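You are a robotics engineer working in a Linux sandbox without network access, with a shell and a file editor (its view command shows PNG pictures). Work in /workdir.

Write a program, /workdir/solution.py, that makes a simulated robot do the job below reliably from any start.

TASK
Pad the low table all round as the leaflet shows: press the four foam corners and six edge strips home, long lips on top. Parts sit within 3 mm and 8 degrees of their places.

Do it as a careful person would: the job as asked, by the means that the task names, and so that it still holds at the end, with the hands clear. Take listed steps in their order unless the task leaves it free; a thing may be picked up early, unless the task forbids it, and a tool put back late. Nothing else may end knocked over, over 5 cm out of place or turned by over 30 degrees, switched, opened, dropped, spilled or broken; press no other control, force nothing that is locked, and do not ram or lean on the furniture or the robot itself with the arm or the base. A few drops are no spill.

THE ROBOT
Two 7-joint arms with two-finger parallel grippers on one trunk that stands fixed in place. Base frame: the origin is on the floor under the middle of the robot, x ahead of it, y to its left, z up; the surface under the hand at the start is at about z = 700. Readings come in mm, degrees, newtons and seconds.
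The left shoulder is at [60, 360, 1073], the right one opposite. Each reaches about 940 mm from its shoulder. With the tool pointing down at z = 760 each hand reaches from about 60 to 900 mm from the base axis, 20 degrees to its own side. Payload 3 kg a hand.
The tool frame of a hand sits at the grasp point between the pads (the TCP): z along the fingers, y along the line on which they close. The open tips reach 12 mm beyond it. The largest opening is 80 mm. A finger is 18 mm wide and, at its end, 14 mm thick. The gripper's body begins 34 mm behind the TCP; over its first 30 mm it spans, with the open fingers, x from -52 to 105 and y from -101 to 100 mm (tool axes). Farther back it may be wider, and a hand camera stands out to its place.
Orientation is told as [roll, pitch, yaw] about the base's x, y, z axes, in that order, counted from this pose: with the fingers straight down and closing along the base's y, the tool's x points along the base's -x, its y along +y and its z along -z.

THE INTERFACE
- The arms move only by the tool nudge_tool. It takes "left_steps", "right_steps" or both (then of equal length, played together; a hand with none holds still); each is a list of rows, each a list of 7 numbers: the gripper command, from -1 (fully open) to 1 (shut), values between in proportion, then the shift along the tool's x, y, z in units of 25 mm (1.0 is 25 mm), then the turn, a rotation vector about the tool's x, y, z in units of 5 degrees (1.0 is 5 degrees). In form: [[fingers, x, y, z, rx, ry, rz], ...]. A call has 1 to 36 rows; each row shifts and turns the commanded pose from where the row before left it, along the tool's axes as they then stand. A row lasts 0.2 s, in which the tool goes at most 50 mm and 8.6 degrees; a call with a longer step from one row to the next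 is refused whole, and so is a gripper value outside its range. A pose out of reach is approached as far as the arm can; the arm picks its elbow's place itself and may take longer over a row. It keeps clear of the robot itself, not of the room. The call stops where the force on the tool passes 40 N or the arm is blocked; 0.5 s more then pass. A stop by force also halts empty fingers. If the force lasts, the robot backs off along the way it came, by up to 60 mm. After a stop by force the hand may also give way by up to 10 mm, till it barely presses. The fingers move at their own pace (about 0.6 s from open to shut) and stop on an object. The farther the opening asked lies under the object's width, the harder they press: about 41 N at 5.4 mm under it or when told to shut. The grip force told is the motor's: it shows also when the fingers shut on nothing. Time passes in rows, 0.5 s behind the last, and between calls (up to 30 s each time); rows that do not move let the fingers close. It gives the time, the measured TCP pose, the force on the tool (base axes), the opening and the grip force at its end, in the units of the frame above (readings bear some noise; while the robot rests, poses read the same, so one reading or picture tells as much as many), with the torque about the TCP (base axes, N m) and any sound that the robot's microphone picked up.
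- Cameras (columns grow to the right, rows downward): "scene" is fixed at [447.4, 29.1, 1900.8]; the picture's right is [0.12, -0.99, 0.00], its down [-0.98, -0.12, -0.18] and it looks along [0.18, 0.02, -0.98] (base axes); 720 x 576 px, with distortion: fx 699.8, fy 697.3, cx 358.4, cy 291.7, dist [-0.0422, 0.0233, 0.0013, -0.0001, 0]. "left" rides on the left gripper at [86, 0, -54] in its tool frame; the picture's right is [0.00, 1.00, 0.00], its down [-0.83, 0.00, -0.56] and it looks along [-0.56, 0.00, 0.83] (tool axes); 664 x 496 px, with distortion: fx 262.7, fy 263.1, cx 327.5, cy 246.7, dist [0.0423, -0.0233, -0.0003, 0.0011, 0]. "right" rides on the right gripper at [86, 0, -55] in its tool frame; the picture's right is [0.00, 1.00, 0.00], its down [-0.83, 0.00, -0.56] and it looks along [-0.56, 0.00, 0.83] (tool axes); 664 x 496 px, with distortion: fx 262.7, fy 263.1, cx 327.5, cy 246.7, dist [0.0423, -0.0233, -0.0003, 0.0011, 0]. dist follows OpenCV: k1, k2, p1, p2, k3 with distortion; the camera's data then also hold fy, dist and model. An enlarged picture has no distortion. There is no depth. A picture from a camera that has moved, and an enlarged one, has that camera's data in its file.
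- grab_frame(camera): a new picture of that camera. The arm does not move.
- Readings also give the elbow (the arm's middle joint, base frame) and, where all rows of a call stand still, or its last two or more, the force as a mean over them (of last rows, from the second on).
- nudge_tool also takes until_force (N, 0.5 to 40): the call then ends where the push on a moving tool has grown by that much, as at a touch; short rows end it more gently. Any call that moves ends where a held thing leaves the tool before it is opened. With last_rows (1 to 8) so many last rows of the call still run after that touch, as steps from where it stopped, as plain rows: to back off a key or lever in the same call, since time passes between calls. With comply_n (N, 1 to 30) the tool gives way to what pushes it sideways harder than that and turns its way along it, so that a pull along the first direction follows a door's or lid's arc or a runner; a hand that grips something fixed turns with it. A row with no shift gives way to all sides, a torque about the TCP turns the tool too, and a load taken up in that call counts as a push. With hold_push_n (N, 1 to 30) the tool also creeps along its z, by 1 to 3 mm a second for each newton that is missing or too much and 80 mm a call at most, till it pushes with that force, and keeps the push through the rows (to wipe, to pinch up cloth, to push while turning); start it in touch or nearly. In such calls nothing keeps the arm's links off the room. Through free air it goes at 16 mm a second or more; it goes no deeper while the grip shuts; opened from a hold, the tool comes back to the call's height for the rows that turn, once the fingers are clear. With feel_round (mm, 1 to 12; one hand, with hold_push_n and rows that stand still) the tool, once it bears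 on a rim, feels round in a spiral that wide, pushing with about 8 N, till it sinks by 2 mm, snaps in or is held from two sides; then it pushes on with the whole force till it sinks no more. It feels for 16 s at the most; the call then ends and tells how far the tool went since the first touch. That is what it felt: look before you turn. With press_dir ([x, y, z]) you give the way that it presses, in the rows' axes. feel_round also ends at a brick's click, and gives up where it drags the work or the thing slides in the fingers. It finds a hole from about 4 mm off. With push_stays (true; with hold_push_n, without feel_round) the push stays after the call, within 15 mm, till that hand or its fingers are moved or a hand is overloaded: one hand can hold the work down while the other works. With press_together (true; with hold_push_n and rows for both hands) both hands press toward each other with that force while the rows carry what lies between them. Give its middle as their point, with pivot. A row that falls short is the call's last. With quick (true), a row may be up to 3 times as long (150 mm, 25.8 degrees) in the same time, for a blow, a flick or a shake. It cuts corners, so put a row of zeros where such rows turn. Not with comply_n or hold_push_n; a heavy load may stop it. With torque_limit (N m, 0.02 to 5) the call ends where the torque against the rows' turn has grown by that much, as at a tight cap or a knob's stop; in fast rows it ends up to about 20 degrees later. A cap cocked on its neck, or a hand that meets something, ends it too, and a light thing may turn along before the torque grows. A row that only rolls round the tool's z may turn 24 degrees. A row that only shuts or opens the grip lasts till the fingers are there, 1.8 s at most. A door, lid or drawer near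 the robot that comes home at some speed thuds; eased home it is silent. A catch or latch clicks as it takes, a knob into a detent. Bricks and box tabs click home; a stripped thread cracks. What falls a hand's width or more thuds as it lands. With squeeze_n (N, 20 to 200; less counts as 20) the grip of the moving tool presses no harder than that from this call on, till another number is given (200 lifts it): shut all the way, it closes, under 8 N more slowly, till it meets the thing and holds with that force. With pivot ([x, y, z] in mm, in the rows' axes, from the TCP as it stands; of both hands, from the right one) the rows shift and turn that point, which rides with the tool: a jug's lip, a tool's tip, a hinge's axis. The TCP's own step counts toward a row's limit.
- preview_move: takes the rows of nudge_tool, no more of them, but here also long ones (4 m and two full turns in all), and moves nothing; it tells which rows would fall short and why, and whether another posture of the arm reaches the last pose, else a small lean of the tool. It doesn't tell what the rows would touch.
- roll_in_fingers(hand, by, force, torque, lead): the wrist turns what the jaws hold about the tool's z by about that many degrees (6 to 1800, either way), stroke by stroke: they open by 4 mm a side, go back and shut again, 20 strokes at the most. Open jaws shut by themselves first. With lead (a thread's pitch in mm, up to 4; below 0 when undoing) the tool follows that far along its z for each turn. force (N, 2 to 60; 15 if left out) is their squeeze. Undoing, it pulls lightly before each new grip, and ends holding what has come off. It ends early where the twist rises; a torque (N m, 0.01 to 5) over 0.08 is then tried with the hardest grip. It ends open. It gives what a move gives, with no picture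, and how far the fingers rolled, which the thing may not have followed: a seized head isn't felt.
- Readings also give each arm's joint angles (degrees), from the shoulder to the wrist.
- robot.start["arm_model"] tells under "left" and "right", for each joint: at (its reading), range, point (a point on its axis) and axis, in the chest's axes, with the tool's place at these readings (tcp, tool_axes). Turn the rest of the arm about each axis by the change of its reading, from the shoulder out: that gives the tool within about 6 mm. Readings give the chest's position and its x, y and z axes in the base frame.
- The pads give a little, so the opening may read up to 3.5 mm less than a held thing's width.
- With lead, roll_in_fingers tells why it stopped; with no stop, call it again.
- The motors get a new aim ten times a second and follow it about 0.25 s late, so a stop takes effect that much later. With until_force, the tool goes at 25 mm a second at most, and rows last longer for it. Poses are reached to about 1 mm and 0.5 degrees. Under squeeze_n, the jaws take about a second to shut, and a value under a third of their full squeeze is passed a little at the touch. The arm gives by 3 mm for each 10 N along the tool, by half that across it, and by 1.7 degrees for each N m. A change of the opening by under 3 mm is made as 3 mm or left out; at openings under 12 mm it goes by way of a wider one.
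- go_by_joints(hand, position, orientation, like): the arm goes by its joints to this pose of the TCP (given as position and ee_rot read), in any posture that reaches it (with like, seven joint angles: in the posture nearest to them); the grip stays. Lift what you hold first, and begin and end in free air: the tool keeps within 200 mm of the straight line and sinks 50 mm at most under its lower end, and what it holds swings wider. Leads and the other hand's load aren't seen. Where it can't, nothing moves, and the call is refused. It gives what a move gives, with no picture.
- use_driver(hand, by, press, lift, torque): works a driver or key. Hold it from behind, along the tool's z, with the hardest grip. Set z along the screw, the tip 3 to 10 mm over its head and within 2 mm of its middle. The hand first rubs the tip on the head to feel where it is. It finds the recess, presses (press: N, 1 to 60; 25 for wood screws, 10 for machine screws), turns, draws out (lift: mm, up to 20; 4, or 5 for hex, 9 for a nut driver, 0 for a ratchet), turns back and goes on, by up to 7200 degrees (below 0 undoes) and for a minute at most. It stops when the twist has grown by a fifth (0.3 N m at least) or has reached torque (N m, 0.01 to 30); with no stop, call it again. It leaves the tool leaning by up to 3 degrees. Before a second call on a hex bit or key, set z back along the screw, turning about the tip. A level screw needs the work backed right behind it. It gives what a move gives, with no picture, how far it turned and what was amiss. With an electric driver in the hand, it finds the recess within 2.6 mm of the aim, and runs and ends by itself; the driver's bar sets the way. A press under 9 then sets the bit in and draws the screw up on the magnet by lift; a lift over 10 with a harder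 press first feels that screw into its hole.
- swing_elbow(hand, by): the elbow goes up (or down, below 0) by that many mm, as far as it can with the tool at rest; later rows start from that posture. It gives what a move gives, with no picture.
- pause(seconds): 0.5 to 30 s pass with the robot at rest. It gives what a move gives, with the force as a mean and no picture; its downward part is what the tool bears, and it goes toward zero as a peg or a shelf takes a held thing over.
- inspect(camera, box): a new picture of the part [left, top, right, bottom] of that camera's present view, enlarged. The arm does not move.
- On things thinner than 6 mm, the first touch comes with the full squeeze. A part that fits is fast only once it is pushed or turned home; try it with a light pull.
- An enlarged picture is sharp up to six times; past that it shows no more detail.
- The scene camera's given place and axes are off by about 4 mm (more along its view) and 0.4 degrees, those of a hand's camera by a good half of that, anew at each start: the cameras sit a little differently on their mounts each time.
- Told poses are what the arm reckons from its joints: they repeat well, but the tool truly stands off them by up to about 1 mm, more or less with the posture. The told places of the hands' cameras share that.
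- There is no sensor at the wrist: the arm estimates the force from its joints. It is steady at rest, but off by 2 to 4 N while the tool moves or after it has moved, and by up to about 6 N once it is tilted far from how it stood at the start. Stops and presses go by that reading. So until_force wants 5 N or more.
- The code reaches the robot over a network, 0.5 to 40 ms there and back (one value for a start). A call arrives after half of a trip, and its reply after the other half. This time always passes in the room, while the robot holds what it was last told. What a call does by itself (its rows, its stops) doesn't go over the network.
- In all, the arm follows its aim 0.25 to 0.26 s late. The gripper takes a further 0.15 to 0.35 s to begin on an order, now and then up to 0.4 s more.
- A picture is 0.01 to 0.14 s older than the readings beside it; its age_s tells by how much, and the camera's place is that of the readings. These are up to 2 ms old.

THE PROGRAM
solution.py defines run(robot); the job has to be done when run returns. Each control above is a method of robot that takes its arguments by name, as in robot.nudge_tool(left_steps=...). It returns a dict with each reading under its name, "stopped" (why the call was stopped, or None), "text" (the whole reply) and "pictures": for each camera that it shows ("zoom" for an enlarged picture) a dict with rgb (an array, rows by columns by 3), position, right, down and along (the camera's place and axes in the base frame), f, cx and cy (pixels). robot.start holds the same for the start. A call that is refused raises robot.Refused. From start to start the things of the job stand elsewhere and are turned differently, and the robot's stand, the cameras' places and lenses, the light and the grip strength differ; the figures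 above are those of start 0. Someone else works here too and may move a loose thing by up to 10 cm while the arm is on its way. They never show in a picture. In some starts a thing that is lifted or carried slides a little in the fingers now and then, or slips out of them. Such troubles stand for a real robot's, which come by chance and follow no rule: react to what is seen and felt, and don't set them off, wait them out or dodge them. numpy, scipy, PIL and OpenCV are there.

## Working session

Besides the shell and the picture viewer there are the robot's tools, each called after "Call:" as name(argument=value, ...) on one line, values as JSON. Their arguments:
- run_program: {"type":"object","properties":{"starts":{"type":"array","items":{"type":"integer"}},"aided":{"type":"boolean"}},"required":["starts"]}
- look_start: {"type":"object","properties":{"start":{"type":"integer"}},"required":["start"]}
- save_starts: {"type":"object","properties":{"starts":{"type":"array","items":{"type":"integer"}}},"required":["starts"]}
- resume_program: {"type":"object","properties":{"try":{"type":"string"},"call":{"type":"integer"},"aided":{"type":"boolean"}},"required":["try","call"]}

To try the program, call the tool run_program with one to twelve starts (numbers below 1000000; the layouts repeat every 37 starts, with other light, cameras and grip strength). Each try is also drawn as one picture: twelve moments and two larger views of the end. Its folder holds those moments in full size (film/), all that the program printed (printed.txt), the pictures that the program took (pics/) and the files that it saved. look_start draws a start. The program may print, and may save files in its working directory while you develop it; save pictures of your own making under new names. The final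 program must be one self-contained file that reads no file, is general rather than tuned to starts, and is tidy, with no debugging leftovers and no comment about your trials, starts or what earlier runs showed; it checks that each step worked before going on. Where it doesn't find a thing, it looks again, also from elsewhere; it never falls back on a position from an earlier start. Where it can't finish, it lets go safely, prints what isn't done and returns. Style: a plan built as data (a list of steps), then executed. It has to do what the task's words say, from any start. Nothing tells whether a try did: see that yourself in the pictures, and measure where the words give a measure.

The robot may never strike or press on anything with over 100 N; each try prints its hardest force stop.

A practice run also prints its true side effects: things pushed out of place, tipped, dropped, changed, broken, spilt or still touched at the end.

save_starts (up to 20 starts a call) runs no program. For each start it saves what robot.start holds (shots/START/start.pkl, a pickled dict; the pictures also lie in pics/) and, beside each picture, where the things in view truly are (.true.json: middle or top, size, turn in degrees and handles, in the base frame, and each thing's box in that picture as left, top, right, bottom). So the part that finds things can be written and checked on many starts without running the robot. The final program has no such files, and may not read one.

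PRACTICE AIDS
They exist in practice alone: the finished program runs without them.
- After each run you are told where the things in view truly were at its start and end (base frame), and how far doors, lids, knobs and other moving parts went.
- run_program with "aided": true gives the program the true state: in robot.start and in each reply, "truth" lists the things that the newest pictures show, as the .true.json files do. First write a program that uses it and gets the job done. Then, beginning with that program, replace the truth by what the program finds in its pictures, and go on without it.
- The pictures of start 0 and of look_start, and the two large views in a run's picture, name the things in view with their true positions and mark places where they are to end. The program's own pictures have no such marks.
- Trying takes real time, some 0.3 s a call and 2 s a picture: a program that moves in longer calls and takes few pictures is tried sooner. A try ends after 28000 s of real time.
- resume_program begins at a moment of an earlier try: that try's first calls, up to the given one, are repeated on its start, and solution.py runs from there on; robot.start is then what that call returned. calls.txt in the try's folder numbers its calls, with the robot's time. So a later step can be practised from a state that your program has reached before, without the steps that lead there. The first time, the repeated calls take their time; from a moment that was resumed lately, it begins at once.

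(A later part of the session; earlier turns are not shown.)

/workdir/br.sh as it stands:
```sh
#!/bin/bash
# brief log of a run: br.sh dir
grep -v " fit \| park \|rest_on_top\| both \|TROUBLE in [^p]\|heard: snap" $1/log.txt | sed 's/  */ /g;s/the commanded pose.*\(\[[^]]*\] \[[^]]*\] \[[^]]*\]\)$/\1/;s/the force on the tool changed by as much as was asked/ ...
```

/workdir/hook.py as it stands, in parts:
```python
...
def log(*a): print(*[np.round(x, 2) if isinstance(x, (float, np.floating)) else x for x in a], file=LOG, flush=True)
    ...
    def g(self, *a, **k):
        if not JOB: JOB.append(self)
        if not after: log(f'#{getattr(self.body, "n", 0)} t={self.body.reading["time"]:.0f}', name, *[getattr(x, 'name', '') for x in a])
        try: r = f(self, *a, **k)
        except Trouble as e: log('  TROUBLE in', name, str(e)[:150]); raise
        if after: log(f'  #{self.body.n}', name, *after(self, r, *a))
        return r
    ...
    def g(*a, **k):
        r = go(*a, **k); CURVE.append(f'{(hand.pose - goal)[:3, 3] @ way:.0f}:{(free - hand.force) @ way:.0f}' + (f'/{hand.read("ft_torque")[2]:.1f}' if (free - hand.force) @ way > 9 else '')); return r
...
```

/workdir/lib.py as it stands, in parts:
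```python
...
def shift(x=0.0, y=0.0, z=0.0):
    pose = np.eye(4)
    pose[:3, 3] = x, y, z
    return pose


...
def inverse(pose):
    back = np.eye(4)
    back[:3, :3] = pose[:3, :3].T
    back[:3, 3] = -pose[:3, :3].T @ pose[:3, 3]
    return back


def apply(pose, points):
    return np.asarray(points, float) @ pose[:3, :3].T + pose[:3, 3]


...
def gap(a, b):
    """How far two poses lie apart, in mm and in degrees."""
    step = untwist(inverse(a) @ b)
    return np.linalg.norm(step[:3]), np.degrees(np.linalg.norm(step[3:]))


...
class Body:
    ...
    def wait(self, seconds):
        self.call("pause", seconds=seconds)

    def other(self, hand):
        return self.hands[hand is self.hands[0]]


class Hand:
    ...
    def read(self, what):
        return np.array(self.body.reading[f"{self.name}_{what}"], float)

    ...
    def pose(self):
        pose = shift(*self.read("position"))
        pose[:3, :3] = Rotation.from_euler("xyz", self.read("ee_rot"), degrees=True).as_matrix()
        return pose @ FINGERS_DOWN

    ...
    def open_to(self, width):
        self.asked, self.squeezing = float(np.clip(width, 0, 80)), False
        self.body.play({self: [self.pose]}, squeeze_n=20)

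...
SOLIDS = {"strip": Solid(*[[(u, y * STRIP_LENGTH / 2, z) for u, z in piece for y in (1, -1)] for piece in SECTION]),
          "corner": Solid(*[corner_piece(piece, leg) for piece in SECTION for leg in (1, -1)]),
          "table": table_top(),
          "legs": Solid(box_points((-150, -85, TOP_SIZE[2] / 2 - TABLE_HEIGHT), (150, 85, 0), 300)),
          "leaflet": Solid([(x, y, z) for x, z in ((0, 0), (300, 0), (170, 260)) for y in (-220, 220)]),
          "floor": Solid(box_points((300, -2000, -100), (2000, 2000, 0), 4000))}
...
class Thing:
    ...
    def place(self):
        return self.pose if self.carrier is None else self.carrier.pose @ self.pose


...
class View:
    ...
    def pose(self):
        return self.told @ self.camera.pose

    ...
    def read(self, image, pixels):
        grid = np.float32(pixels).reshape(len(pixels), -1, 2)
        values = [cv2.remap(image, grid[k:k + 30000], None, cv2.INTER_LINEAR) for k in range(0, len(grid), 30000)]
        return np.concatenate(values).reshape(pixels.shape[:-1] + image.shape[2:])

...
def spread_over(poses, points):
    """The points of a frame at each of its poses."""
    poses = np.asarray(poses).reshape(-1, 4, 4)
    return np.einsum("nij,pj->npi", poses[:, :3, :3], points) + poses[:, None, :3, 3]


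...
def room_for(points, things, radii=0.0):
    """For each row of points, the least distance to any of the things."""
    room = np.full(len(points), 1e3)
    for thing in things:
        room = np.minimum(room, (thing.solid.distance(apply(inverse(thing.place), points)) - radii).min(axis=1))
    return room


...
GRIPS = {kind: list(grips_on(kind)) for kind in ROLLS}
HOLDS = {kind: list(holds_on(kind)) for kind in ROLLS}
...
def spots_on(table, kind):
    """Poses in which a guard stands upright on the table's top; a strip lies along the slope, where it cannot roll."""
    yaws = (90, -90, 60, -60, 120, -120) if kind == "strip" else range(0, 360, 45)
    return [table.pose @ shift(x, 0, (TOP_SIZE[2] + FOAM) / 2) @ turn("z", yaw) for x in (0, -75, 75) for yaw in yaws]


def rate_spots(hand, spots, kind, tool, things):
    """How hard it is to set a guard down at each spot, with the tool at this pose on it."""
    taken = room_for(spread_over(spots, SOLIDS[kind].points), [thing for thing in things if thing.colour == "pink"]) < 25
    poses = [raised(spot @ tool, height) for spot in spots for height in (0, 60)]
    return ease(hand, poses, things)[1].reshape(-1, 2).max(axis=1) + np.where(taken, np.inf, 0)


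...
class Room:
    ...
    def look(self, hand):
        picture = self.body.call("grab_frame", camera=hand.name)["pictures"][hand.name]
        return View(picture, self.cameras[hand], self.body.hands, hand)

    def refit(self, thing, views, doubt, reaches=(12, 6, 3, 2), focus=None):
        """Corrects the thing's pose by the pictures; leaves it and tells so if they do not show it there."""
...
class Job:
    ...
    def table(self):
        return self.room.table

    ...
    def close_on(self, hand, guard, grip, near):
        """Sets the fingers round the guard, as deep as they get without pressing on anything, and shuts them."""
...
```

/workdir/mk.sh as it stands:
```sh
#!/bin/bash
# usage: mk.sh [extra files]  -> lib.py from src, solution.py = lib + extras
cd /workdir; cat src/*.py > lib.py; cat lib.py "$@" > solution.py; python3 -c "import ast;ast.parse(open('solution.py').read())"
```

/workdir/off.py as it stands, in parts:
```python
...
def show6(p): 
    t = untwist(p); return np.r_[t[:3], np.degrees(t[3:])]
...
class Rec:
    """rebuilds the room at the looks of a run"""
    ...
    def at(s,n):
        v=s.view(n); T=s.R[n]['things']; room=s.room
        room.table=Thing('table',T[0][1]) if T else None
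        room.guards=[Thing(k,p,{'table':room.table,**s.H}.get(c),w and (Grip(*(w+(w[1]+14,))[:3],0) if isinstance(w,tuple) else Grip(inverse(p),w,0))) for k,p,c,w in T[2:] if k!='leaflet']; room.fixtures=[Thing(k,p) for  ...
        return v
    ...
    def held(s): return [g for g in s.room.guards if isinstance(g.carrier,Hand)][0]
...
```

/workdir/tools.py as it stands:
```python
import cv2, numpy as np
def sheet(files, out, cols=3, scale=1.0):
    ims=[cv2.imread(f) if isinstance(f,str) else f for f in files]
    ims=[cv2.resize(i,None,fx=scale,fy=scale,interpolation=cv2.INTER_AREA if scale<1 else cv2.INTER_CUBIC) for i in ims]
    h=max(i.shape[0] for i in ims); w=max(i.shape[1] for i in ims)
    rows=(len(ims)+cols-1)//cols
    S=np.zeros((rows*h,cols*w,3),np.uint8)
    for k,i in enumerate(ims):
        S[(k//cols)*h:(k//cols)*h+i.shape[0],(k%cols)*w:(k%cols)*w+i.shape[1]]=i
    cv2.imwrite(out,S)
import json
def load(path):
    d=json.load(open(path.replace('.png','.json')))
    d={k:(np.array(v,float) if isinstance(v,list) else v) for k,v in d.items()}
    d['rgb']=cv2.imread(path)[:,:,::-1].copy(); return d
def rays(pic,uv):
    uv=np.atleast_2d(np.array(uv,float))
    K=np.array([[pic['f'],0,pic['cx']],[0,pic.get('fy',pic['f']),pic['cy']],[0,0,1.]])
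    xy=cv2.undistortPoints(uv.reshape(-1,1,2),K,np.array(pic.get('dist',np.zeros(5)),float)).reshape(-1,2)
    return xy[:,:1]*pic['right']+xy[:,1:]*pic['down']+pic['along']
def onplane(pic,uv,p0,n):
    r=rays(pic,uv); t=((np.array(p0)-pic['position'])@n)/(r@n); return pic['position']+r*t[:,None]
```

```bash
cd /workdir && sed -n '/^#1067 t=.* set_down/,+12p' runs/041_start24/log.txt | cut -c1-200;  sed -n '/^#1219 t=.* set_down/,+12p' runs/041_start24/log.txt | cut -c1-200; sed -n '/^#772 t=.* set_down/,+12p' runs/041_start10/log.txt | cut -c1-200; awk '$1>=1067 && $1<=1095' runs/041_start24/calls.txt | tr '\n' ';' | cut -c1-900; python3 - <<'E'
exec(open('lib.py').read())
np.set_printoptions(precision=1,suppress=True)
A=GRIPS['strip']+HOLDS['strip']
for k in (10,11,96,99,156,187,246,298,299,328,366,398,418): print(k, A[k].pose[:3,3], 'z',A[k].pose[:3,2], 'y',A[k].pose[:3,1], round(A[k].width,1))
E
```

```text
#1067 t=1583 set_down 
#1067 t=1583 hand_over  
#1067 t=1583 park right
  #1070 fit strip left ok 0.70 40 moved [-5.6  3.  -2.4 -0.1  5.9  0.8] err [-0.8  2.1 -2.3] dyaw 1.5 tilt 53.9/122 open 20.5 18.0N gap -42.2
  #1074 fit strip left ok 0.93 113 moved [ 0.4 -3.  -0.2  0.1 -3.7 -1.4] err [-0.7 -0.9 -2.5] dyaw 0.3 tilt 56.1/122 open 20.5 17.7N gap -43.8
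  #1087 close_on short [ 0.   0.  -0.2] [ 0.1 -0.5  0.5]
    #1088 stopped in row 1 (right hand): the held thing left the tool; the commanded pose is now the measured one [] [0.5, -1.8, -1.4] [0.2, 1.1, 0.0]
#1091 t=1618 park left
    #1093 by joints [-19.9  -5.2   4.2 123.2   0.3  62.  -81. ] 1626.9
  TROUBLE in hand_over the strip is not in the fingers
  TROUBLE in set_down the strip is not in the fingers
  TROUBLE in pad the strip is not in the fingers
#1097 t=1630 recover
#1219 t=1861 set_down 
#1219 t=1861 hand_over  
#1219 t=1861 park right
    #1221 by joints [ -9.4  -5.1  -6.2 123.2  -0.4  62.  -80.3] 1866.7
  #1223 fit strip left ok 0.68 42 moved [-3.2  4.2 -3.5 -0.4  6.  -3.9] err [ 1.6  2.5 -3.1] dyaw -2.6 tilt 38.7/134 open 20.5 17.6N gap -41.2
  #1227 fit strip left ok 0.93 123 moved [-1.9 -4.8 -0.6  0.5 -3.9  2.9] err [-1.3 -2.  -3.3] dyaw -0.5 tilt 42.5/134 open 20.5 17.8N gap -42.5
  #1236 close_on short [0. 0. 0.] [-0.4 -0.8  0.2]
    #1237 stopped in row 1 (right hand): the held thing left the tool; the commanded pose is now the measured one [] [1.0, -0.6, -2.1] [-0.1, -0.2, -0.9]
#1240 t=1892 park left
    #1242 by joints [-16.3  -5.2   0.6 123.2   0.   62.  -80.7] 1897.7
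  #1243 fit strip right FAIL 0.05 4 moved [0. 0. 0. 0. 0. 0.] err [-3.3  4.2 38.6] dyaw -29.3 tilt 42.5/141 open 17.6 10.0N gap -10.8
  #1245 fit strip right FAIL 0.14 9 moved [0. 0. 0. 0. 0. 0.] err [-3.8 13.6 22.2] dyaw 1.0 tilt 3.1/122 open 17.0 9.0N gap -10.8
    #1246 stopped in row 4 (right hand): the held thing left the tool; the commanded pose is now the measured one [] [0.6, -1.5, -1.5] [-0.7, -0.2, -1.0]
#772 t=1035 set_down 
#772 t=1035 hand_over  
#772 t=1035 park left
  #775 fit strip right ok 0.95 58 moved [-3.5  3.3  1.2 -0.7  1.6 -1.1] err [-1.5  1.   1.1] dyaw -1.8 tilt 67.4/118 open 23.8 14.6N gap -60.6
  #779 fit strip right ok 0.94 142 moved [ 0.3 -2.2  0.6 -0.4  0.4  0.8] err [-2.  -1.   2.2] dyaw -1.5 tilt 67.5/118 open 23.8 15.3N gap -61.3
  #789 close_on short [0. 0. 0.] [-3.   1.7 -0.3]
#798 t=1077 park right
  #800 fit strip left ok 0.95 71 moved [-2.  -2.4 -4.1  2.5  2.  -0. ] err [-2.2 -3.5 -2.4] dyaw 1.7 tilt 64.4/118 open 22.4 14.6N gap -8.6
  TROUBLE in set_down there is no room to set the strip down
  TROUBLE in pad there is no room to set the strip down
#800 t=1082 recover
#800 t=1082 set_down 
#800 t=1082 hand_over  
1067 1583.0 s nudge_tool;1068 1585.3 s nudge_tool;1069 1592.2 s nudge_tool;1070 1592.3 s grab_frame;1071 1597.1 s nudge_tool;1072 1597.1 s grab_frame;1073 1598.8 s nudge_tool;1074 1598.8 s grab_frame;1075 1600.2 s nudge_tool;1076 1602.2 s nudge_tool;1077 1602.9 s nudge_tool;1078 1603.6 s nudge_tool;1079 1604.3 s nudge_tool;1080 1605.0 s nudge_tool;1081 1606.7 s nudge_tool;1082 1607.8 s pause;1083 1608.8 s pause;1084 1609.8 s pause;1085 1610.8 s pause;1086 1611.8 s pause;1087 1612.8 s pause;1088 1613.8 s nudge_tool;1089 1614.5 s nudge_tool;1090 1615.5 s pause;1091 1618.2 s nudge_tool;1092 1622.8 s nudge_tool;1093 1626.9 s go_by_joints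;1094 1627.0 s grab_frame;1095 1628.0 s pause;
10 [-3.9  0.  12.9] z [ 0.3  0.  -0.9] y [-0.9  0.  -0.3] 38.0
11 [-3.9  0.  12.9] z [ 0.3 -0.  -0.9] y [0.9 0.  0.3] 38.0
96 [ -4.3 -48.   12.6] z [ 0.4  0.3 -0.9] y [-0.9  0.  -0.4] 38.3
99 [ -3.6 -48.   10.8] z [ 0.4 -0.  -0.9] y [0.9 0.  0.4] 38.3
156 [-5.8 48.  14.2] z [ 0.4  0.3 -0.9] y [-0.9  0.  -0.4] 38.7
187 [-15.4   0.    2.7] z [ 0.9 -0.3 -0.2] y [0.2 0.  1. ] 36.8
246 [-15.4  48.    2.7] z [ 0.9  0.3 -0.2] y [-0.2  0.  -1. ] 36.8
298 [  0.  -48.   -0.1] z [-1.   0.  -0.1] y [-0.1  0.   1. ] 34.4
299 [  0.  -48.   -0.1] z [-1.  -0.  -0.1] y [ 0.1  0.  -1. ] 34.4
328 [ 0.  48.  -0.1] z [-1.   0.  -0.1] y [-0.1  0.   1. ] 34.4
366 [ 8.4  0.  -2.7] z [-0.9  0.3  0.2] y [0.2 0.  1. ] 37.2
398 [  6.6 -48.   -2.3] z [-1.   0.   0.2] y [0.2 0.  1. ] 37.2
418 [-0.2 48.  -0.4] z [-0.9  0.   0.5] y [0.5 0.  0.9] 39.2
```

```bash
cd /workdir && cat > x13.py <<'E'


def test(job):
    guard = job.held; giver = guard.carrier; taker = job.body.other(giver)
    others = [t for t in job.room.things if t is not guard]
    A = GRIPS['strip'] + HOLDS['strip']
    guard.grip = min(A, key=lambda a: sum(gap(a.pose, guard.grip.pose)))
    grip = min(A, key=lambda a: sum(gap(guard.place @ a.pose @ shift(z=-50), taker.pose)))
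    log('grips', A.index(guard.grip), A.index(grip), grip.pose[:3, 3], grip.pose[:3, 2], grip.width)
    def st(tag, pic=False):
        if pic: job.room.look(taker)
        t = min([t for t in job.body.reading['truth'] if 'foam' in t['name']], key=lambda t: np.linalg.norm(t['centre'] - guard.place[:3, 3]))
        log(tag, job.body.reading['time'], 'giver', giver.asked, giver.opening, giver.read('gripper_force'), 'taker', taker.asked, taker.opening, taker.read('gripper_force'), taker.force, 'obj', apply(inverse(guard.place), t['centre']), t['yaw'], t['tilt'])
    job.room.refit(guard, [job.room.look(taker)], (3, 3, 3, 4, 4, 4), (20, 10, 5, 3, 2))
    st('start')
    in_hand = job.close_on(taker, guard, grip, guard.place @ grip.pose @ shift(z=-35)); st('closed', True)
    for k in range(7):
        giver.open_to(giver.asked + 3.2); st('opened', k in (2, 4, 6))
    for k in range(3):
        job.body.wait(0.5); st('wait')
    giver.open_to(guard.grip.opening); st('open', True)
E
python3 res.py 041_start24 1074 x13.py
```

```text
(no output)
```

Call:
resume_program(try="041_start24", call=1074, aided=true)

```text
start 24: the program ran to its end; ended at 1628 s after 29 calls; force stops 1, the hardest at 40 N; side effects: low strip2 is still touched; picture: runs/047_start24/film.png
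truly, at the start (base frame, mm): low table middle [652.0, 20.0, 788.0], turned -168.0 degrees; foam corner piece middle [618.0, 255.0, 732.0], turned 41.0 degrees; foam corner piece middle [617.0, -306.0, 732.0], turned 44.0 degrees; foam corner piece middle [617.0, -404.0, 732.0], turned 47.0 degrees; foam corner piece middle [616.0, 349.0, 732.0], turned 50.0 degrees; foam edge strip middle [711.0, 315.0, 732.0], turned -88.0 degrees; foam edge strip middle [711.0, -355.0, 732.0], turned -93.0 degrees; foam edge strip middle [783.0, 315.0, 732.0], turned -91.0 degrees; foam edge strip middle [783.0, -355.0, 732.0], turned -88.0 degrees; foam edge strip middle [855.0, 315.0, 732.0], turned -93.0 degrees; foam edge strip middle [855.0, -355.0, 732.0], turned -91.0 degrees; sponge middle [572.0, -535.0, 716.0]
truly, at the end (base frame, mm): low table middle [532.0, 27.0, 780.0], turned 180.0 degrees; foam corner piece middle [709.0, 136.0, 857.0], turned 135.0 degrees; foam corner piece middle [708.0, -84.0, 857.0], turned 45.0 degrees; foam corner piece middle [348.0, -82.0, 837.0], turned -45.0 degrees; foam corner piece middle [349.0, 137.0, 837.0], turned -135.0 degrees; foam edge strip middle [718.0, 26.0, 858.0], turned 90.0 degrees; foam edge strip middle [599.0, 146.0, 851.0], turned 180.0 degrees; foam edge strip middle [535.0, 0.0, 1034.0], turned 0.0 degrees; foam edge strip middle [599.0, -93.0, 851.0], turned 0.0 degrees; foam edge strip middle [339.0, 27.0, 837.0], turned -90.0 degrees; foam edge strip middle [458.0, -93.0, 843.0], turned 0.0 degrees; dark work board middle [835.0, -20.0, 707.0], turned -90.0 degrees
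truly, parts that move: spray bottle trigger turns from 0 (shut) to 20 (open) degrees: -0 at the start, -0 to -0 on the way, -0 at the end
```

```bash
cd /workdir && cat runs/047_start24/log.txt | cut -c1-220;  cat > sheet.py <<'E'
from PIL import Image; import glob,sys
d,n=sys.argv[1],int(sys.argv[2])
fs=sorted(glob.glob(f'runs/{d}/pics/*t.png'),key=lambda f:int(f.split('/')[-1].split('_')[0]))[-n:]
im=Image.new('RGB',(400*3,300*((n+2)//3)))
for k,f in enumerate(fs): im.paste(Image.open(f).crop((152,150,512,420)).resize((400,300)),(400*(k%3),300*(k//3)))
im.save('pics/a.png')
E
python3 sheet.py 047_start24 6
```

```text
grips 298 129 [ 0. 48.  7.] [ 0. -0. -1.] 34.4
  #1075 fit strip left ok 0.92 58 moved [ 0.3 -3.5 -0.5 -0.3 -2.3 -1.3] err [-0.5 -1.2 -2.6] dyaw 0.0 tilt 55.1/122 open 20.5 17.9N gap -43.2
start 1598.8 giver 15.44 20.5 17.9 taker 48.4 49.6 0.0 [ 0.5  0.5 -1.2] obj [0.5 1.2 2.6] -1.0 122
  #1087 close_on short [0.  0.  0.3] [-1.3 -2.8  2. ]
closed 1613.0 giver 15.44 21.8 22.7 taker 15.4 31.0 19.0 [-1.3 -2.8  2. ] obj [-1.   1.9  2.1] -1.0 117
opened 1614.4 giver 18.64 23.0 19.2 taker 15.4 30.7 19.8 [-1.6 -2.4  1.1] obj [-1.6  1.4  1.3] -2.0 116
opened 1615.8 giver 21.84 25.6 16.7 taker 15.4 28.2 18.3 [-1.9 -2.9  0.8] obj [-1.4  2.   0.7] -2.0 115
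opened 1617.1 giver 25.04 25.3 2.5 taker 15.4 21.1 16.4 [-3.9 -1.8 -0.4] obj [-4.1  0.7 -2.8] -4.0 113
opened 1619.2 giver 28.24 28.2 0.1 taker 15.4 20.2 18.5 [-2.1 -1.4  0.3] obj [-5.6  1.3 -2.5] -3.0 116
opened 1620.4 giver 31.44 31.0 0.0 taker 15.4 20.2 18.3 [-3.2 -1.5  0.2] obj [-5.1  1.7 -4.1] -3.0 116
opened 1621.7 giver 34.64 34.9 0.0 taker 15.4 19.8 17.7 [-3.5 -1.2 -0.2] obj [-5.3  0.7 -4.3] -2.0 116
opened 1622.9 giver 37.84 37.8 0.0 taker 15.4 19.8 17.7 [-3.  -1.1 -0.3] obj [-5.2  0.2 -3.9] -2.0 117
wait 1624.0 giver 37.84 37.8 0.0 taker 15.4 19.8 17.8 [-3.  -1.2 -0.2] obj [-5.2  0.2 -3.9] -2.0 117
wait 1625.0 giver 37.84 37.8 0.0 taker 15.4 19.8 18.1 [-3.  -1.2 -0.2] obj [-5.2  0.2 -3.9] -2.0 117
wait 1626.0 giver 37.84 37.8 0.1 taker 15.4 19.8 17.4 [-3.  -1.3 -0.3] obj [-5.2  0.2 -3.9] -1.0 117
open 1627.6 giver 48.44 48.6 0.0 taker 15.4 19.8 18.5 [-0.3 -0.7  0.4] obj [-3.6  1.  -3.7] 0.0 119
```

View /workdir/pics/a.png

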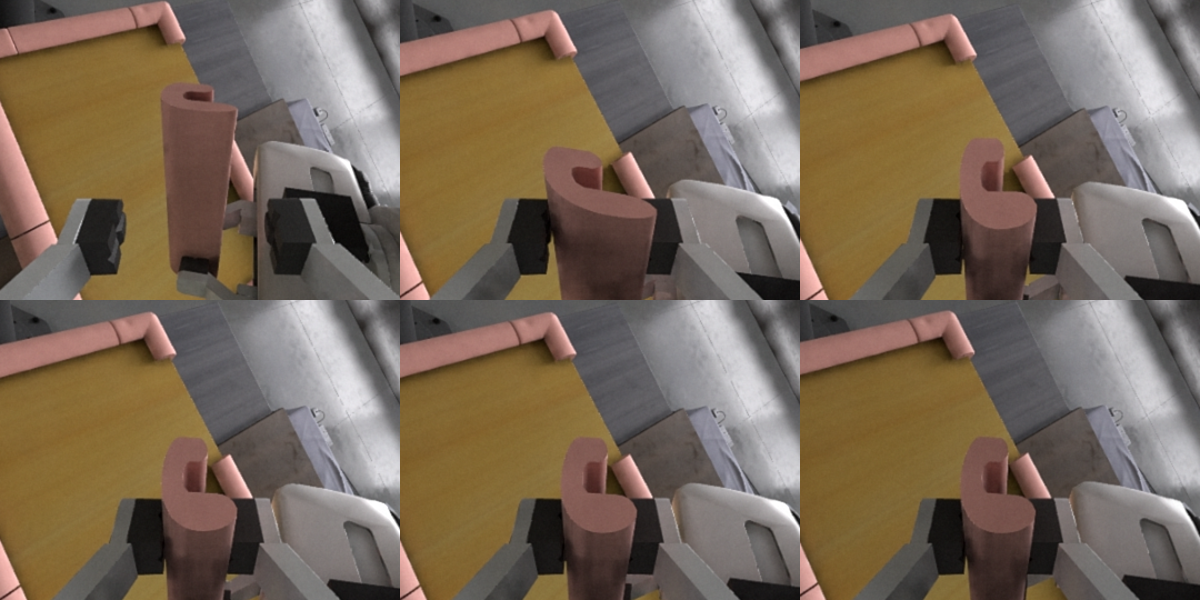

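```bash
cd /workdir && cat off.py t12.py; cat src/ee_search.py; ls shots | wc -l
```

```text
"""offline helpers"""
import json
import glob, pickle
from lib import *
from tools import sheet, load
exec(open('dev.py').read())
class FakeRobot:
    def __init__(s, start): s.start = start
def views_of(run, start=36):
    S = pickle.load(open(f'{run}/shots.pkl', 'rb'))
    files = [f for f in sorted(glob.glob(f'{run}/pics/*.png')) if 'zoom' not in f][3:]
    b = Body(FakeRobot(pickle.load(open(f'shots/{start}/start.pkl', 'rb'))))
    cams = {n: Camera() for n in ('left', 'right', 'scene')}
    for s, f in zip(S, files):
        b.reading = s['reading']; owner = {h.name: h for h in b.hands}.get(s['cam'])
        s['view'] = View(load(f), cams[s['cam']], b.hands, owner); s['hand'] = owner
    return S, b, cams
def overlay(view, things, scale=2, robot=False, box=None):
    im = cv2.resize(np.clip(view.rgb[:, :, ::-1] * 1.3, 0, 255).astype('u1'), None, fx=scale, fy=scale, interpolation=cv2.INTER_CUBIC)
    if robot:
        g = np.mgrid[0:view.size[1], 0:view.size[0]][::-1].reshape(2, -1).T
        m = np.isfinite(view.robot_depth(view.rays(g))).reshape(view.size[::-1]).astype('u1')
        cv2.drawContours(im, [c * scale for c in cv2.findContours(m, cv2.RETR_LIST, cv2.CHAIN_APPROX_NONE)[0]], -1, (255, 255, 0), 1)
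    for t in things:
        if not t.colour: continue
        pts, across = view.outline(t, things)
        if not len(pts): continue
        px = view.pixels(apply(view.frame_of(t), pts)); off, found = view.find_edges(px, across, t.colour, 3)
        for p, o, f in zip(px, off, found):
            cv2.circle(im, tuple(((p + .5) * scale * 16 - 8).astype(int)), 20, (0, 255, 0) if f and abs(o) < 1.2 else (0, 160, 255) if f else (0, 0, 255), -1, cv2.LINE_AA, 4)
    if box: im = im[box[1] * scale:box[3] * scale, box[0] * scale:box[2] * scale]
    return im
def show6(p): 
    t = untwist(p); return np.r_[t[:3], np.degrees(t[3:])]
def layout(s):
    T={}
    for f in glob.glob(f'shots/{s}/pics/*.true.json'):
        for t in json.load(open(f))['things']: T[(t['name'],tuple(t['centre']))]=t
    T=list(T.values()); tt=near(T,'table',[600,0])
    st=np.array([t['centre'] for t in T if 'strip' in t['name']]); x0=st[:,0].min(); yl=st[:,1].max()
    G=[Thing('strip',shift(x0+72*k,y,732)) for k in range(3) for y in (yl,yl-670)]
    G+=[Thing('corner',shift(x0-94,yl+dy,732)@turn('z',135)) for dy in (-60,34,-621,-719)]
    return Thing('table',true_table(tt)),G,Body(FakeRobot(pickle.load(open(f'shots/{s}/start.pkl','rb'))))
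class Rec:
    """rebuilds the room at the looks of a run"""
    def __init__(s, run):
        s.run=run; s.R={r['n']:r for r in pickle.load(open(f'{run}/rec.pkl','rb'))}
        s.b=Body(FakeRobot(next(iter(s.R.values()))['reading'])); s.room=Room(s.b); s.H={h.name:h for h in s.b.hands}
        s.F=dict(zip(s.R,sorted([f for f in glob.glob(f'{run}/pics/*.png') if 'zoom' not in f and not f.split('/')[-1].startswith('000')],key=lambda f:int(f.split('/')[-1].split('_')[0]))[-len(s.R):]))
    def view(s,n):
        r=s.R[n]; s.b.reading=r['reading']; h=s.H[r['hand']]
        for k,(p,c) in r['cams'].items(): s.room.cameras[s.H[k]].pose,s.room.cameras[s.H[k]].cast=p,c
        v=View(load(s.F[n]),s.room.cameras[h],s.b.hands,h); v.n=n; return v
    def at(s,n):
        v=s.view(n); T=s.R[n]['things']; room=s.room
        room.table=Thing('table',T[0][1]) if T else None
        room.guards=[Thing(k,p,{'table':room.table,**s.H}.get(c),w and (Grip(*(w+(w[1]+14,))[:3],0) if isinstance(w,tuple) else Grip(inverse(p),w,0))) for k,p,c,w in T[2:] if k!='leaflet']; room.fixtures=[Thing(k,p) for k,p,c,w in T[2:] if k=='leaflet']
        return v
    def guard(s,p): return min(s.room.guards,key=lambda g:np.linalg.norm(g.place[:len(p),3]-p))
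    def held(s): return [g for g in s.room.guards if isinstance(g.carrier,Hand)][0]
def pinkish(v): return np.uint8(np.dstack([v.colours['pink']*0,v.colours['yellow'],v.colours['pink']])*255)
from off import *
import time,sys
seats=leaflet(); print([len(s.blocks) for s in seats])
for s in map(int,sys.argv[1:]):
    tb,G,b=layout(s); t0=time.time(); p0=tb.pose
    F=[Thing('leaflet',shift(G[4].pose[0,3]+80,G[0].pose[1,3]-335,715))]
    tb.pose=best_work_place(b.hands,seats,G,tb,F,[(lambda o:o*(abs(o)>25))(0.4*(G[7].pose[1,3]+G[9].pose[1,3])-tb.pose[1,3])]); t1=time.time()
    out=[]
    for k,seat in enumerate(seats):
        T=[tb,Thing('legs',shift(),tb)]+F+[Thing(x.kind,x.pose,tb) for x in seats[:k]]
        P={(h,g):rate_pick(h,g,T) for h in b.hands for g in G}; Pn={(h,g):rate_pick(h,g,T+G) for h in b.hands for g in G if g.kind==seat.kind}
        c,h,g,grip,rel=share_out(b.hands,seats[k:],G,tb,F,lambda se,h,g:(Pn if se is seat else P)[h,g])[0]
        if c>100: out.append('FAIL'); break
        G.remove(g)
        if rel: out.append(f'RELAY:{c:.1f}'); continue
        work=[seat.at(tb,o,u)@grip.pose for o,u in((0,0),(40,0),(40,80))]
        ch=rate_blocks(b.other(h),seat.blocks,h.arm.reach(work)[0],tb,T).max(0).min()
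        out.append(f'{h.name[0]}{GRIPS[seat.kind].index(grip)}:{c:.1f}/{ch:.1f}')
    print(s,p0[:2,3],round(heading(p0[:,0])),'move',np.round((tb.pose-p0)[:2,3]),round(wrap(heading(tb.pose[:,0])-heading(p0[:,0]))),' '.join(out),round(t1-t0),round(time.time()-t1),flush=True)


# ---------------------------------------------------------------- searching

CELL = 4.0
CELLS = np.stack(np.meshgrid(np.arange(220, 1040, CELL), np.arange(-680, 760, CELL), indexing="ij"), axis=-1)


def from_above(views, colour, level, things):
    """A map of a level plane: 1 where the pictures show the colour, -1 where they do not, 0 where it is hidden."""
    cells = np.c_[CELLS.reshape(-1, 2), np.full(CELLS[..., 0].size, level)]
    votes, voters = np.zeros(len(cells)), np.zeros(len(cells))
    for view in views:
        seen = apply(inverse(view.pose), cells)
        pixels = view.pixels(seen)
        shown = np.flatnonzero(view.inside(pixels) & (seen[:, 2] > 50))
        shown = shown[view.robot_depth(view.rays(pixels[shown])) > seen[shown, 2]]
        if things:
            shown = shown[view.render(pixels[shown], things)[0] > seen[shown, 2] + 20]
        weight = 1 / seen[shown, 2] ** 2
        votes[shown] += weight * (2 * view.read(view.colours[colour], pixels[shown]) - 1)
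        voters[shown] += weight
    return np.float32(votes / np.maximum(voters, 1e-12)).reshape(CELLS.shape[:2])


def matches(chart, solid, level):
    """The places on the map where the solid's outline from above fits, the best first."""
    size = int(np.linalg.norm(solid.high) / CELL) + 7
    cells = CELL * np.mgrid[-size:size + 1, -size:size + 1].reshape(2, -1).T
    yaws = np.arange(0, 360, 240 / size)
    scores = []
    for yaw in yaws:
        depth = cast(solid, shift(z=1e4) @ turn("z", yaw), np.c_[cells / 1e4, np.ones(len(cells))])[0]
        inside = np.float32(np.isfinite(depth)).reshape(2 * size + 1, -1)
        around = cv2.dilate(inside, np.ones((11, 11))) - cv2.dilate(inside, np.ones((5, 5)))
        scores.append(cv2.filter2D(chart, -1, 0.6 * inside / inside.sum() - 0.4 * around / around.sum()))
    yaws, scores = yaws[np.argmax(scores, axis=0)], np.max(scores, axis=0)
    while scores.max() > 0.4:
        spot = np.unravel_index(scores.argmax(), scores.shape)
        yield shift(*CELLS[spot], level) @ turn("z", yaws[spot])
        scores[np.linalg.norm(CELLS - CELLS[spot], axis=2) < 32] = 0
37
```

```bash
cd /workdir && W=200 ./br.sh runs/041_start2 | sed -n '/#6[0-9][0-9] t=.*pad one strip second/,$p' | head -90; cat runs/041_start2/printed.txt
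```

```text
press on one strip of the first long side: the strip is not where it was
the strip of the other short side: the strip has tipped in the fingers
press on the strip of the other short side: the strip has slid in the fingers
press on the other strip of the second long side: the strip is not in the fingers
press on the other strip of the second long side: the strip is not in the fingers
press on the other strip of the second long side: the strip has not snapped on
press on the other strip of the second long side: the strip is not in the fingers
press on the other strip of the second long side: stopped in row 3 (right hand): the held thing left the tool; the commanded pose is now the measured one
press on the other strip of the second long side: stopped in row 3 (right hand): the held thing left the tool; the commanded pose is now the measured one
press on the other strip of the second long side: stopped in row 3 (right hand): the held thing left the tool; the commanded pose is now the measured one
Not done: press on the other strip of the second long side; put the table back; look the padding over; take the hands away
```

```bash
cd /workdir && grep -n "pad the other strip of the second" runs/041_start2/log.txt | head -3; awk '/pad the other strip of the second/{f=1} f' runs/041_start2/log.txt | grep -v "park\|fit table\|strip None ok\|corner None" | sed 's/  */ /g;s/the commanded pose.*\(\[[^]]*\] \[[^]]*\] \[[^]]*\]\)$/\1/;s/the force on the tool changed by as much as was asked/touch/' | cut -c1-190 | sed -n '40,130p'
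```

```text
325:#874 t=1206 pad the other strip of the second long side
349:#945 t=1313 pad the other strip of the second long side
388:#1062 t=1530 pad the other strip of the second long side
 #1044 close_on short [ 0.1 0. -0.2] [-0.1 -1.5 -5.6]
 #1045 stopped in row 1 (right hand): the held thing left the tool; [] [5.3, 1.5, 2.5] [-0.6, 2.1, -5.2]
 #1050 by joints [-15.8 -5.3 0.1 123.4 0.2 61.9 -81. ] 1511.0
 TROUBLE in hand_over the strip is not in the fingers
 TROUBLE in set_down the strip is not in the fingers
 TROUBLE in pad the strip is not in the fingers
#1054 t=1514 recover
#1058 t=1518 search
#1062 t=1530 pad the other strip of the second long side
 #1062 choose right [429.6 38.6 863.7] grip 11 
 #1067 examine True err [-0.2 1.2 0.6] dyaw -0.1 tilt 5.9/90 0.96 0.76 0.89 0.83 0.75 0.75 0.55 0.6 0.79 0.81
 #1083 close_on short [-0.1 0. 0.3] [-1.8 0.9 -0.5]
 #1090 fit strip right ok 0.89 102 moved [-0.1 -1.8 -2.7 -1.6 1.3 -0.5] err [ 0.2 -1.5 -2. ] dyaw -0.4 tilt 5.1/97 open 24.0 14.7N gap 4.9
 #1090 take_places block 5 err [-1.8 -1.8 -1.9] dyaw -0.6 tilt 6.6/6
 #1097 fit strip right ok 0.87 105 moved [ 0.3 -0.4 0.6 -0.4 0.8 0.3] err [ 0.9 -1.8 -1.2] dyaw -0.2 tilt 5.8/99 open 24.0 14.4N gap 4.6
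 #1103 fit strip right ok 0.90 111 moved [ 0.4 -0. 0.1 0. 0.4 -0. ] err [ 0.2 -1.6 -0.6] dyaw -0.7 tilt 5.9/99 open 24.0 14.4N gap 4.6
 #1107 fit strip right ok 0.99 106 moved [-1.1 1.2 1.6 1.7 -3.8 0.2] err [0. 0.1 0.9] dyaw -0.3 tilt 10.0/101 open 35.6 16.1N gap 2.0
 #1113 fit strip right ok 0.96 108 moved [-0.3 -0.3 0.3 0.1 3.1 -0. ] err [-0.3 -0.5 1.2] dyaw -0.6 tilt 3.1/97 open 35.6 16.5N gap 2.7
 #1120 rest_on_top dz -3.18 [ 0.9 -0.2 3.4]
 #1121 stopped in row 7 (right hand): touch; [] [3.0, -0.5, 1.9] [-3.2, 1.4, 2.0]
 #1145 push_home False past -0.68 F -3.07 [-2.6 2.4 -0.8] hold [6.2 1.3 0.6] curve -13:2 -13:3 -12:6 -12:8 -8:4 -6:3 -5:5 -4:5 -3:7 -2:9 -2:11/0.0 -1:14/0.0 -1:14/-0.0 -0:18/0.0 0:21/0.1 1:2
 #1145 push_on aside 0.0
 #1149 fit strip right ok 0.95 95 moved [-0.2 -1.1 1.5 0.2 1.5 0.7] err [-0.2 -1.7 -0. ] dyaw 0.2 tilt 5.1/113 open 34.3 14.9N gap 1.7
 #1149 off_seat [-7.1 0.6 -0. ] err [-1.7 -1.3 -1.4] dyaw 0.2 tilt 6.4/6
 #1149 off_seat [-7.1 0.6 -0. ] err [-1.7 -1.3 -1.4] dyaw 0.2 tilt 6.4/6
 #1152 fit strip table ok 0.97 112 moved [-0.7 -0.1 -2.9 -1. -7.8 -0.2] err [-1.3 -1.7 -2.8] dyaw -0.1 tilt 13.0/110 
#1152 t=1642 press the other strip of the second long side right
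 #1156 take_places block 5 err [0.9 1.1 2. ] dyaw 0.6 tilt 6.3/6
 #1156 fit strip table ok 1.00 137 moved [ 1.2 0.6 0.9 0.2 -7.2 -0. ] err [-1.8 -0.2 0.9] dyaw 0.3 tilt 20.1/110 
 #1186 push_home False past 0.06 F -1.87 [-1.6 1.3 -0.8] hold [ 5.1 -0.8 1. ] curve -9:-0 -8:0 -6:1 -5:1 -4:3 -4:6 -3:8 -2:9/0.1 -2:12/0.2 -2:14/0.2 -1:16/0.2 -0:19/0.2 -0:20/0.2 1:22/0.2 1:
 TROUBLE in press the strip has not snapped on
 TROUBLE in pad the strip has not snapped on
#1188 t=1683 recover
#1190 t=1685 search
#1194 t=1695 pad the other strip of the second long side
 #1196 by joints [-17.2 -5.2 1.5 123.4 0.1 61.8 -80.7] 1700.5
#1196 t=1700 take_off the other strip of the second long side right
 #1200 take_places block 4 err [-0.8 -1.2 1. ] dyaw 0.5 tilt 6.3/6
 #1202 fit strip table ok 0.97 114 moved [ 3.6 -0.2 4.9 0.5 -1.9 0.3] err [-0.7 0.6 5.1] dyaw 0.6 tilt 22.1/96 
 #1209 stopped in row 1 (right hand): the held thing left the tool; ['heard: snap'] [1.4, 1.1, -0.8] [-3.3, 4.4, 1.1]
 #1210 close_on short [ 0.1 -0. -0.2] [-3.8 4.4 1.3]
#1210 t=1726 draw_back the other strip of the second long side
 TROUBLE in draw_back the strip is not in the fingers
 TROUBLE in take_off the strip is not in the fingers
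 TROUBLE in pad the strip is not in the fingers
#1216 t=1732 recover
#1220 t=1737 search
#1225 t=1753 pad the other strip of the second long side
 #1225 choose right [391.5 4.4 859.5] grip 10 
 #1228 examine True err [-1.3 10.7 -4.9] dyaw -0.0 tilt 2.6/96 1.0 0.87 0.37 0.38 0.49 0.48 0.39 0.41 0.9 0.86
 #1242 close_on short [ 0.1 0. -0.3] [-1.2 1.7 0. ]
 #1244 stopped in row 3 (right hand): the held thing left the tool; [] [0.9, 1.7, 1.7] [-1.4, 2.0, -0.8]
 TROUBLE in pad stopped in row 3 (right hand): the held thing left the tool; the commanded pose is now the measured one
#1247 t=1782 recover
#1251 t=1786 search
#1263 t=1806 pad the other strip of the second long side
 #1263 choose left [370.2 -17. 858.5] grip 479 RELAY
 #1268 examine False err [-0.5 9.6 1.1] dyaw -0.3 tilt 86.4/96 0.48 0.46 0.48 0.43 0.48 0.43 0.47 0.45 0.5 0.46
 #1268 choose right [369.6 -15.7 834.8] grip 289 RELAY
 #1274 examine True err [ 0.1 8.4 -0.6] dyaw -0.3 tilt 86.1/96 0.76 1.0 0.97 0.95 0.98 0.53 0.97 1.0 0.44 0.7
 #1279 stopped in row 5 (right hand): touch; [] [2.2, 0.2, -0.3] [-2.1, -0.1, 2.7]
 #1286 close_on short [-4.4 -0. 0.8] [-3.4 0.7 5.7]
 #1288 stopped in row 3 (right hand): the held thing left the tool; [] [3.3, 0.1, 0.8] [-0.5, 0.4, -1.0]
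 TROUBLE in pad stopped in row 3 (right hand): the held thing left the tool; the commanded pose is now the measured one
#1291 t=1870 recover
#1295 t=1875 search
#1307 t=1897 pad the other strip of the second long side
 #1307 choose right [365.1 -5.4 864.9] grip 10 
 #1312 examine False err [28. -3.7 -0.7] dyaw -0.3 tilt 86.0/96 0.01 0.0 0.42 0.41 0.0 0.0 0.5 0.41 0.43 0.05
 #1312 choose left [357. -6.7 862.9] grip 299 RELAY
 #1316 examine False err [ 0.1 -4. -3.5] dyaw -0.2 tilt 2.7/96 0.98 0.4 0.42 0.42 0.49 0.49 0.45 0.45 0.69 0.44
 #1316 choose right [354.6 -7. 831.5] grip 10 
 #1322 examine True err [-1.5 -5.6 -3.6] dyaw -0.4 tilt 0.9/96 1.0 0.97 0.97 0.97 0.56 0.97 1.0 0.97 0.79 0.44
 #1338 close_on short [-0. -0. 0.1] [1.4 4.5 0. ]
 #1340 stopped in row 3 (right hand): the held thing left the tool; [] [3.0, 1.8, 1.0] [0.2, 3.0, 0.9]
 TROUBLE in pad stopped in row 3 (right hand): the held thing left the tool; the commanded pose is now the measured one
#1347 t=1976 withdraw
```

```bash
cd /workdir && cat ed.py; grep -h "heard" runs/0[34]*/log.txt | grep -o "heard[^]]*" | sort | uniq -c; grep -B3 -A3 "pop" runs/0[34]*/log.txt | cut -c1-200 | head -30; cat > t60.py <<'E'
from off import *
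R=Rec('runs/041_start10'); R.at(800); g=R.held(); h=g.carrier; room=R.room
print(h.name, show6(room.table.pose), inverse(g.pose)[:3].round(2))
others=[t for t in room.things if t is not g]
print(rate_spots(h, np.array(spots_on(room.table,'strip')), 'strip', inverse(g.pose), others))
print(rate_spots(h, np.array(spots_on(room.table,'strip')), 'strip', g.grip.pose, others))
sp=np.array(spots_on(room.table,'strip'))
print(room_for(spread_over(sp, SOLIDS['strip'].points), [t for t in others if t.colour=='pink']))
print([(t.kind,t.place[:3,3].round()) for t in others])
E
python3 t60.py
```

```text
def sub(f,a,b,n=1):
    s=open(f).read(); assert a in s,(f,a); open(f,'w').write(s.replace(a,b,n))
def cut(f,a,b,new):
    s=open(f).read(); i=s.index(a); j=s.index(b,i) if b else len(s); open(f,'w').write(s[:i]+new+s[j:])
A,B,C,D,E,EE,F,G,H,I,J=['src/'+n+'.py' for n in 'a_geometry b_arms c_body d_things e_sight ee_search f_routes g_grips h_choices i_room j_job'.split()]
      3 heard: pop'
    366 heard: snap'
     16 heard: thud'
      1 heard: thud, thud'
runs/035_start16/log.txt-    #134 stopped in row 10 (right hand): the force on the tool changed by as much as was asked; the commanded pose now  [] [-0.3, 0.2, 0.8] [0.4, 1.7, 0.6]
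runs/035_start16/log.txt-    #153  ['heard: snap'] [15.2, 11.9, -3.3] [-18.7, -12.4, 7.6]
runs/035_start16/log.txt-  #154 push_home True past 9.81 F -8.2 [-9.2 -3.7 10.1] hold [12.8 10.4  0.8] curve -10:-1 -10:4 -10:5 -8:11/0.2 -7:9 -6:11/-0.0 -5:12/0.2 -4:13/0.2 -3:12/0.2 -1:9 1:9/0.2 3:9
runs/035_start16/log.txt:    #155 stopped in row 1 (right hand): the force on the tool passed its limit at 40 N (the readings are from after the ['heard: pop'] [-0.8, -0.2, 0.5] [1.1, 1.2, 0.4]
runs/035_start16/log.txt-  #159 fit table None FAIL 0.32 62 moved [0. 0. 0. 0. 0. 0.] err [-0.8 -4.9  2.6] dyaw 0.1 tilt 3.2/3 
runs/035_start16/log.txt-  TROUBLE in pad the table is not where it was
runs/035_start16/log.txt-#159 t=230 recover
--
runs/036_start16/log.txt-open 50 227.9 [386.5 -58.5 851.3] [-9.3 -3.9  9.5] [ 0.2 -0.1  0. ] 66.0 18.1 [13.3 10.7 -0.3] None [([395.0, -64.0, 837.0], -39.0, 93)]
runs/036_start16/log.txt-open 58 228.6 [386.5 -58.5 851.3] [-9.4 -4.  10.3] [-0.1  0.  -0.1] 66.0 18.7 [12.9 10.5  0.4] None [([395.0, -64.0, 837.0], -39.0, 93)]
runs/036_start16/log.txt-open 62 229.9 [386.1 -58.9 851.3] [-9.2 -3.2  9.4] [0.1 0.1 0. ] 66.1 14.5 [12.  10.1 -0.3] None [([394.0, -64.0, 837.0], -39.0, 93)]
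runs/036_start16/log.txt:    #160  ['heard: pop'] [1.8, 3.5, 1.4] [-1.6, 2.4, 6.7]
runs/036_start16/log.txt-open 66 231.1 [388.4 -57.6 851.3] [-1.6  2.4  6.7] [0.  0.1 0.1] 69.8 2.5 [1.8 3.5 1.4] None [([383.0, -65.0, 837.0], -40.0, 92)]
runs/036_start16/log.txt-open 70 232.8 [387.9 -57.8 851.5] [0.2 1.5 0. ] [-0.1  0.   0. ] 70.2 0.1 [-0.3  0.3  0.5] None [([383.0, -65.0, 837.0], -40.0, 92)]
runs/036_start16/log.txt-open 75 234.0 [387.9 -57.9 851.5] [0.2 1.5 0. ] [-0.2 -0.   0. ] 75.2 0.0 [-0.6  0.4  0.5] None [([383.0, -65.0, 837.0], -40.0, 92)]
--
runs/039_start19/log.txt-    #209  ['heard: snap'] [-0.1, 3.5, 0.6] [-1.2, -9.0, 6.2]
runs/039_start19/log.txt-  #211 push_home True past 1.62 F -2.49 [ 1.8 -2.4  3. ] hold [-0.5  3.7  0.9] curve -10:3 -9:6 -7:4 -6:5 -4:6 -3:6 -1:5 0:6 0:7 1:9 2:9/0.1 2:4 2:3
runs/039_start19/log.txt-  #211 push_on aside 0.0
runs/039_start19/log.txt:    #212  ['heard: pop'] [-0.4, 3.2, 1.0] [2.0, -0.4, 0.6]
runs/039_start19/log.txt-#213 t=278 press one strip of the first long side right
runs/039_start19/log.txt-  #219 fit table None ok 0.59 248 moved [-2.3  1.  -0.1 -1.1  0.2  0.2] err [-1.6 -2.1 -0.1] dyaw -0.1 tilt 3.4/3 
runs/039_start19/log.txt-  #219 take_places block 2 err [-1.6 -2.1 -0.1] dyaw -0.1 tilt 3.4/3
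left [530.3 161.2 850.    0.1  -3.3   3.8] [[-0.  1.  0. -0.]
 [ 1.  0. -0. 48.]
 [-0.  0. -1.  7.]]
[inf inf inf inf inf inf inf inf inf inf inf inf inf inf inf inf inf inf]
[inf inf inf inf inf inf inf inf inf inf inf inf inf inf inf inf inf inf]
[ 0.9 -4.7 24.5 -3.3 -4.1 20.9  1.3  2.  12.8 14.9 15.1 12.8 -3.3 -3.   9.1 -2.5  2.8  9.1]
[('table', array([530., 161., 850.])), ('legs', array([530., 161., 850.])), ('leaflet', array([990., 174., 714.])), ('strip', array([608.,  47., 854.])), ('strip', array([719., 174., 861.])), ('strip', array([342., 149., 839.])), ('corner', array([358.,  40., 839.])), ('corner', array([702., 283., 860.])), ('corner', array([717.,  63., 860.])), ('corner', array([344., 259., 840.])), ('strip', array([469.,  38., 846.])), ('strip', array([590., 190., 876.]))]
```

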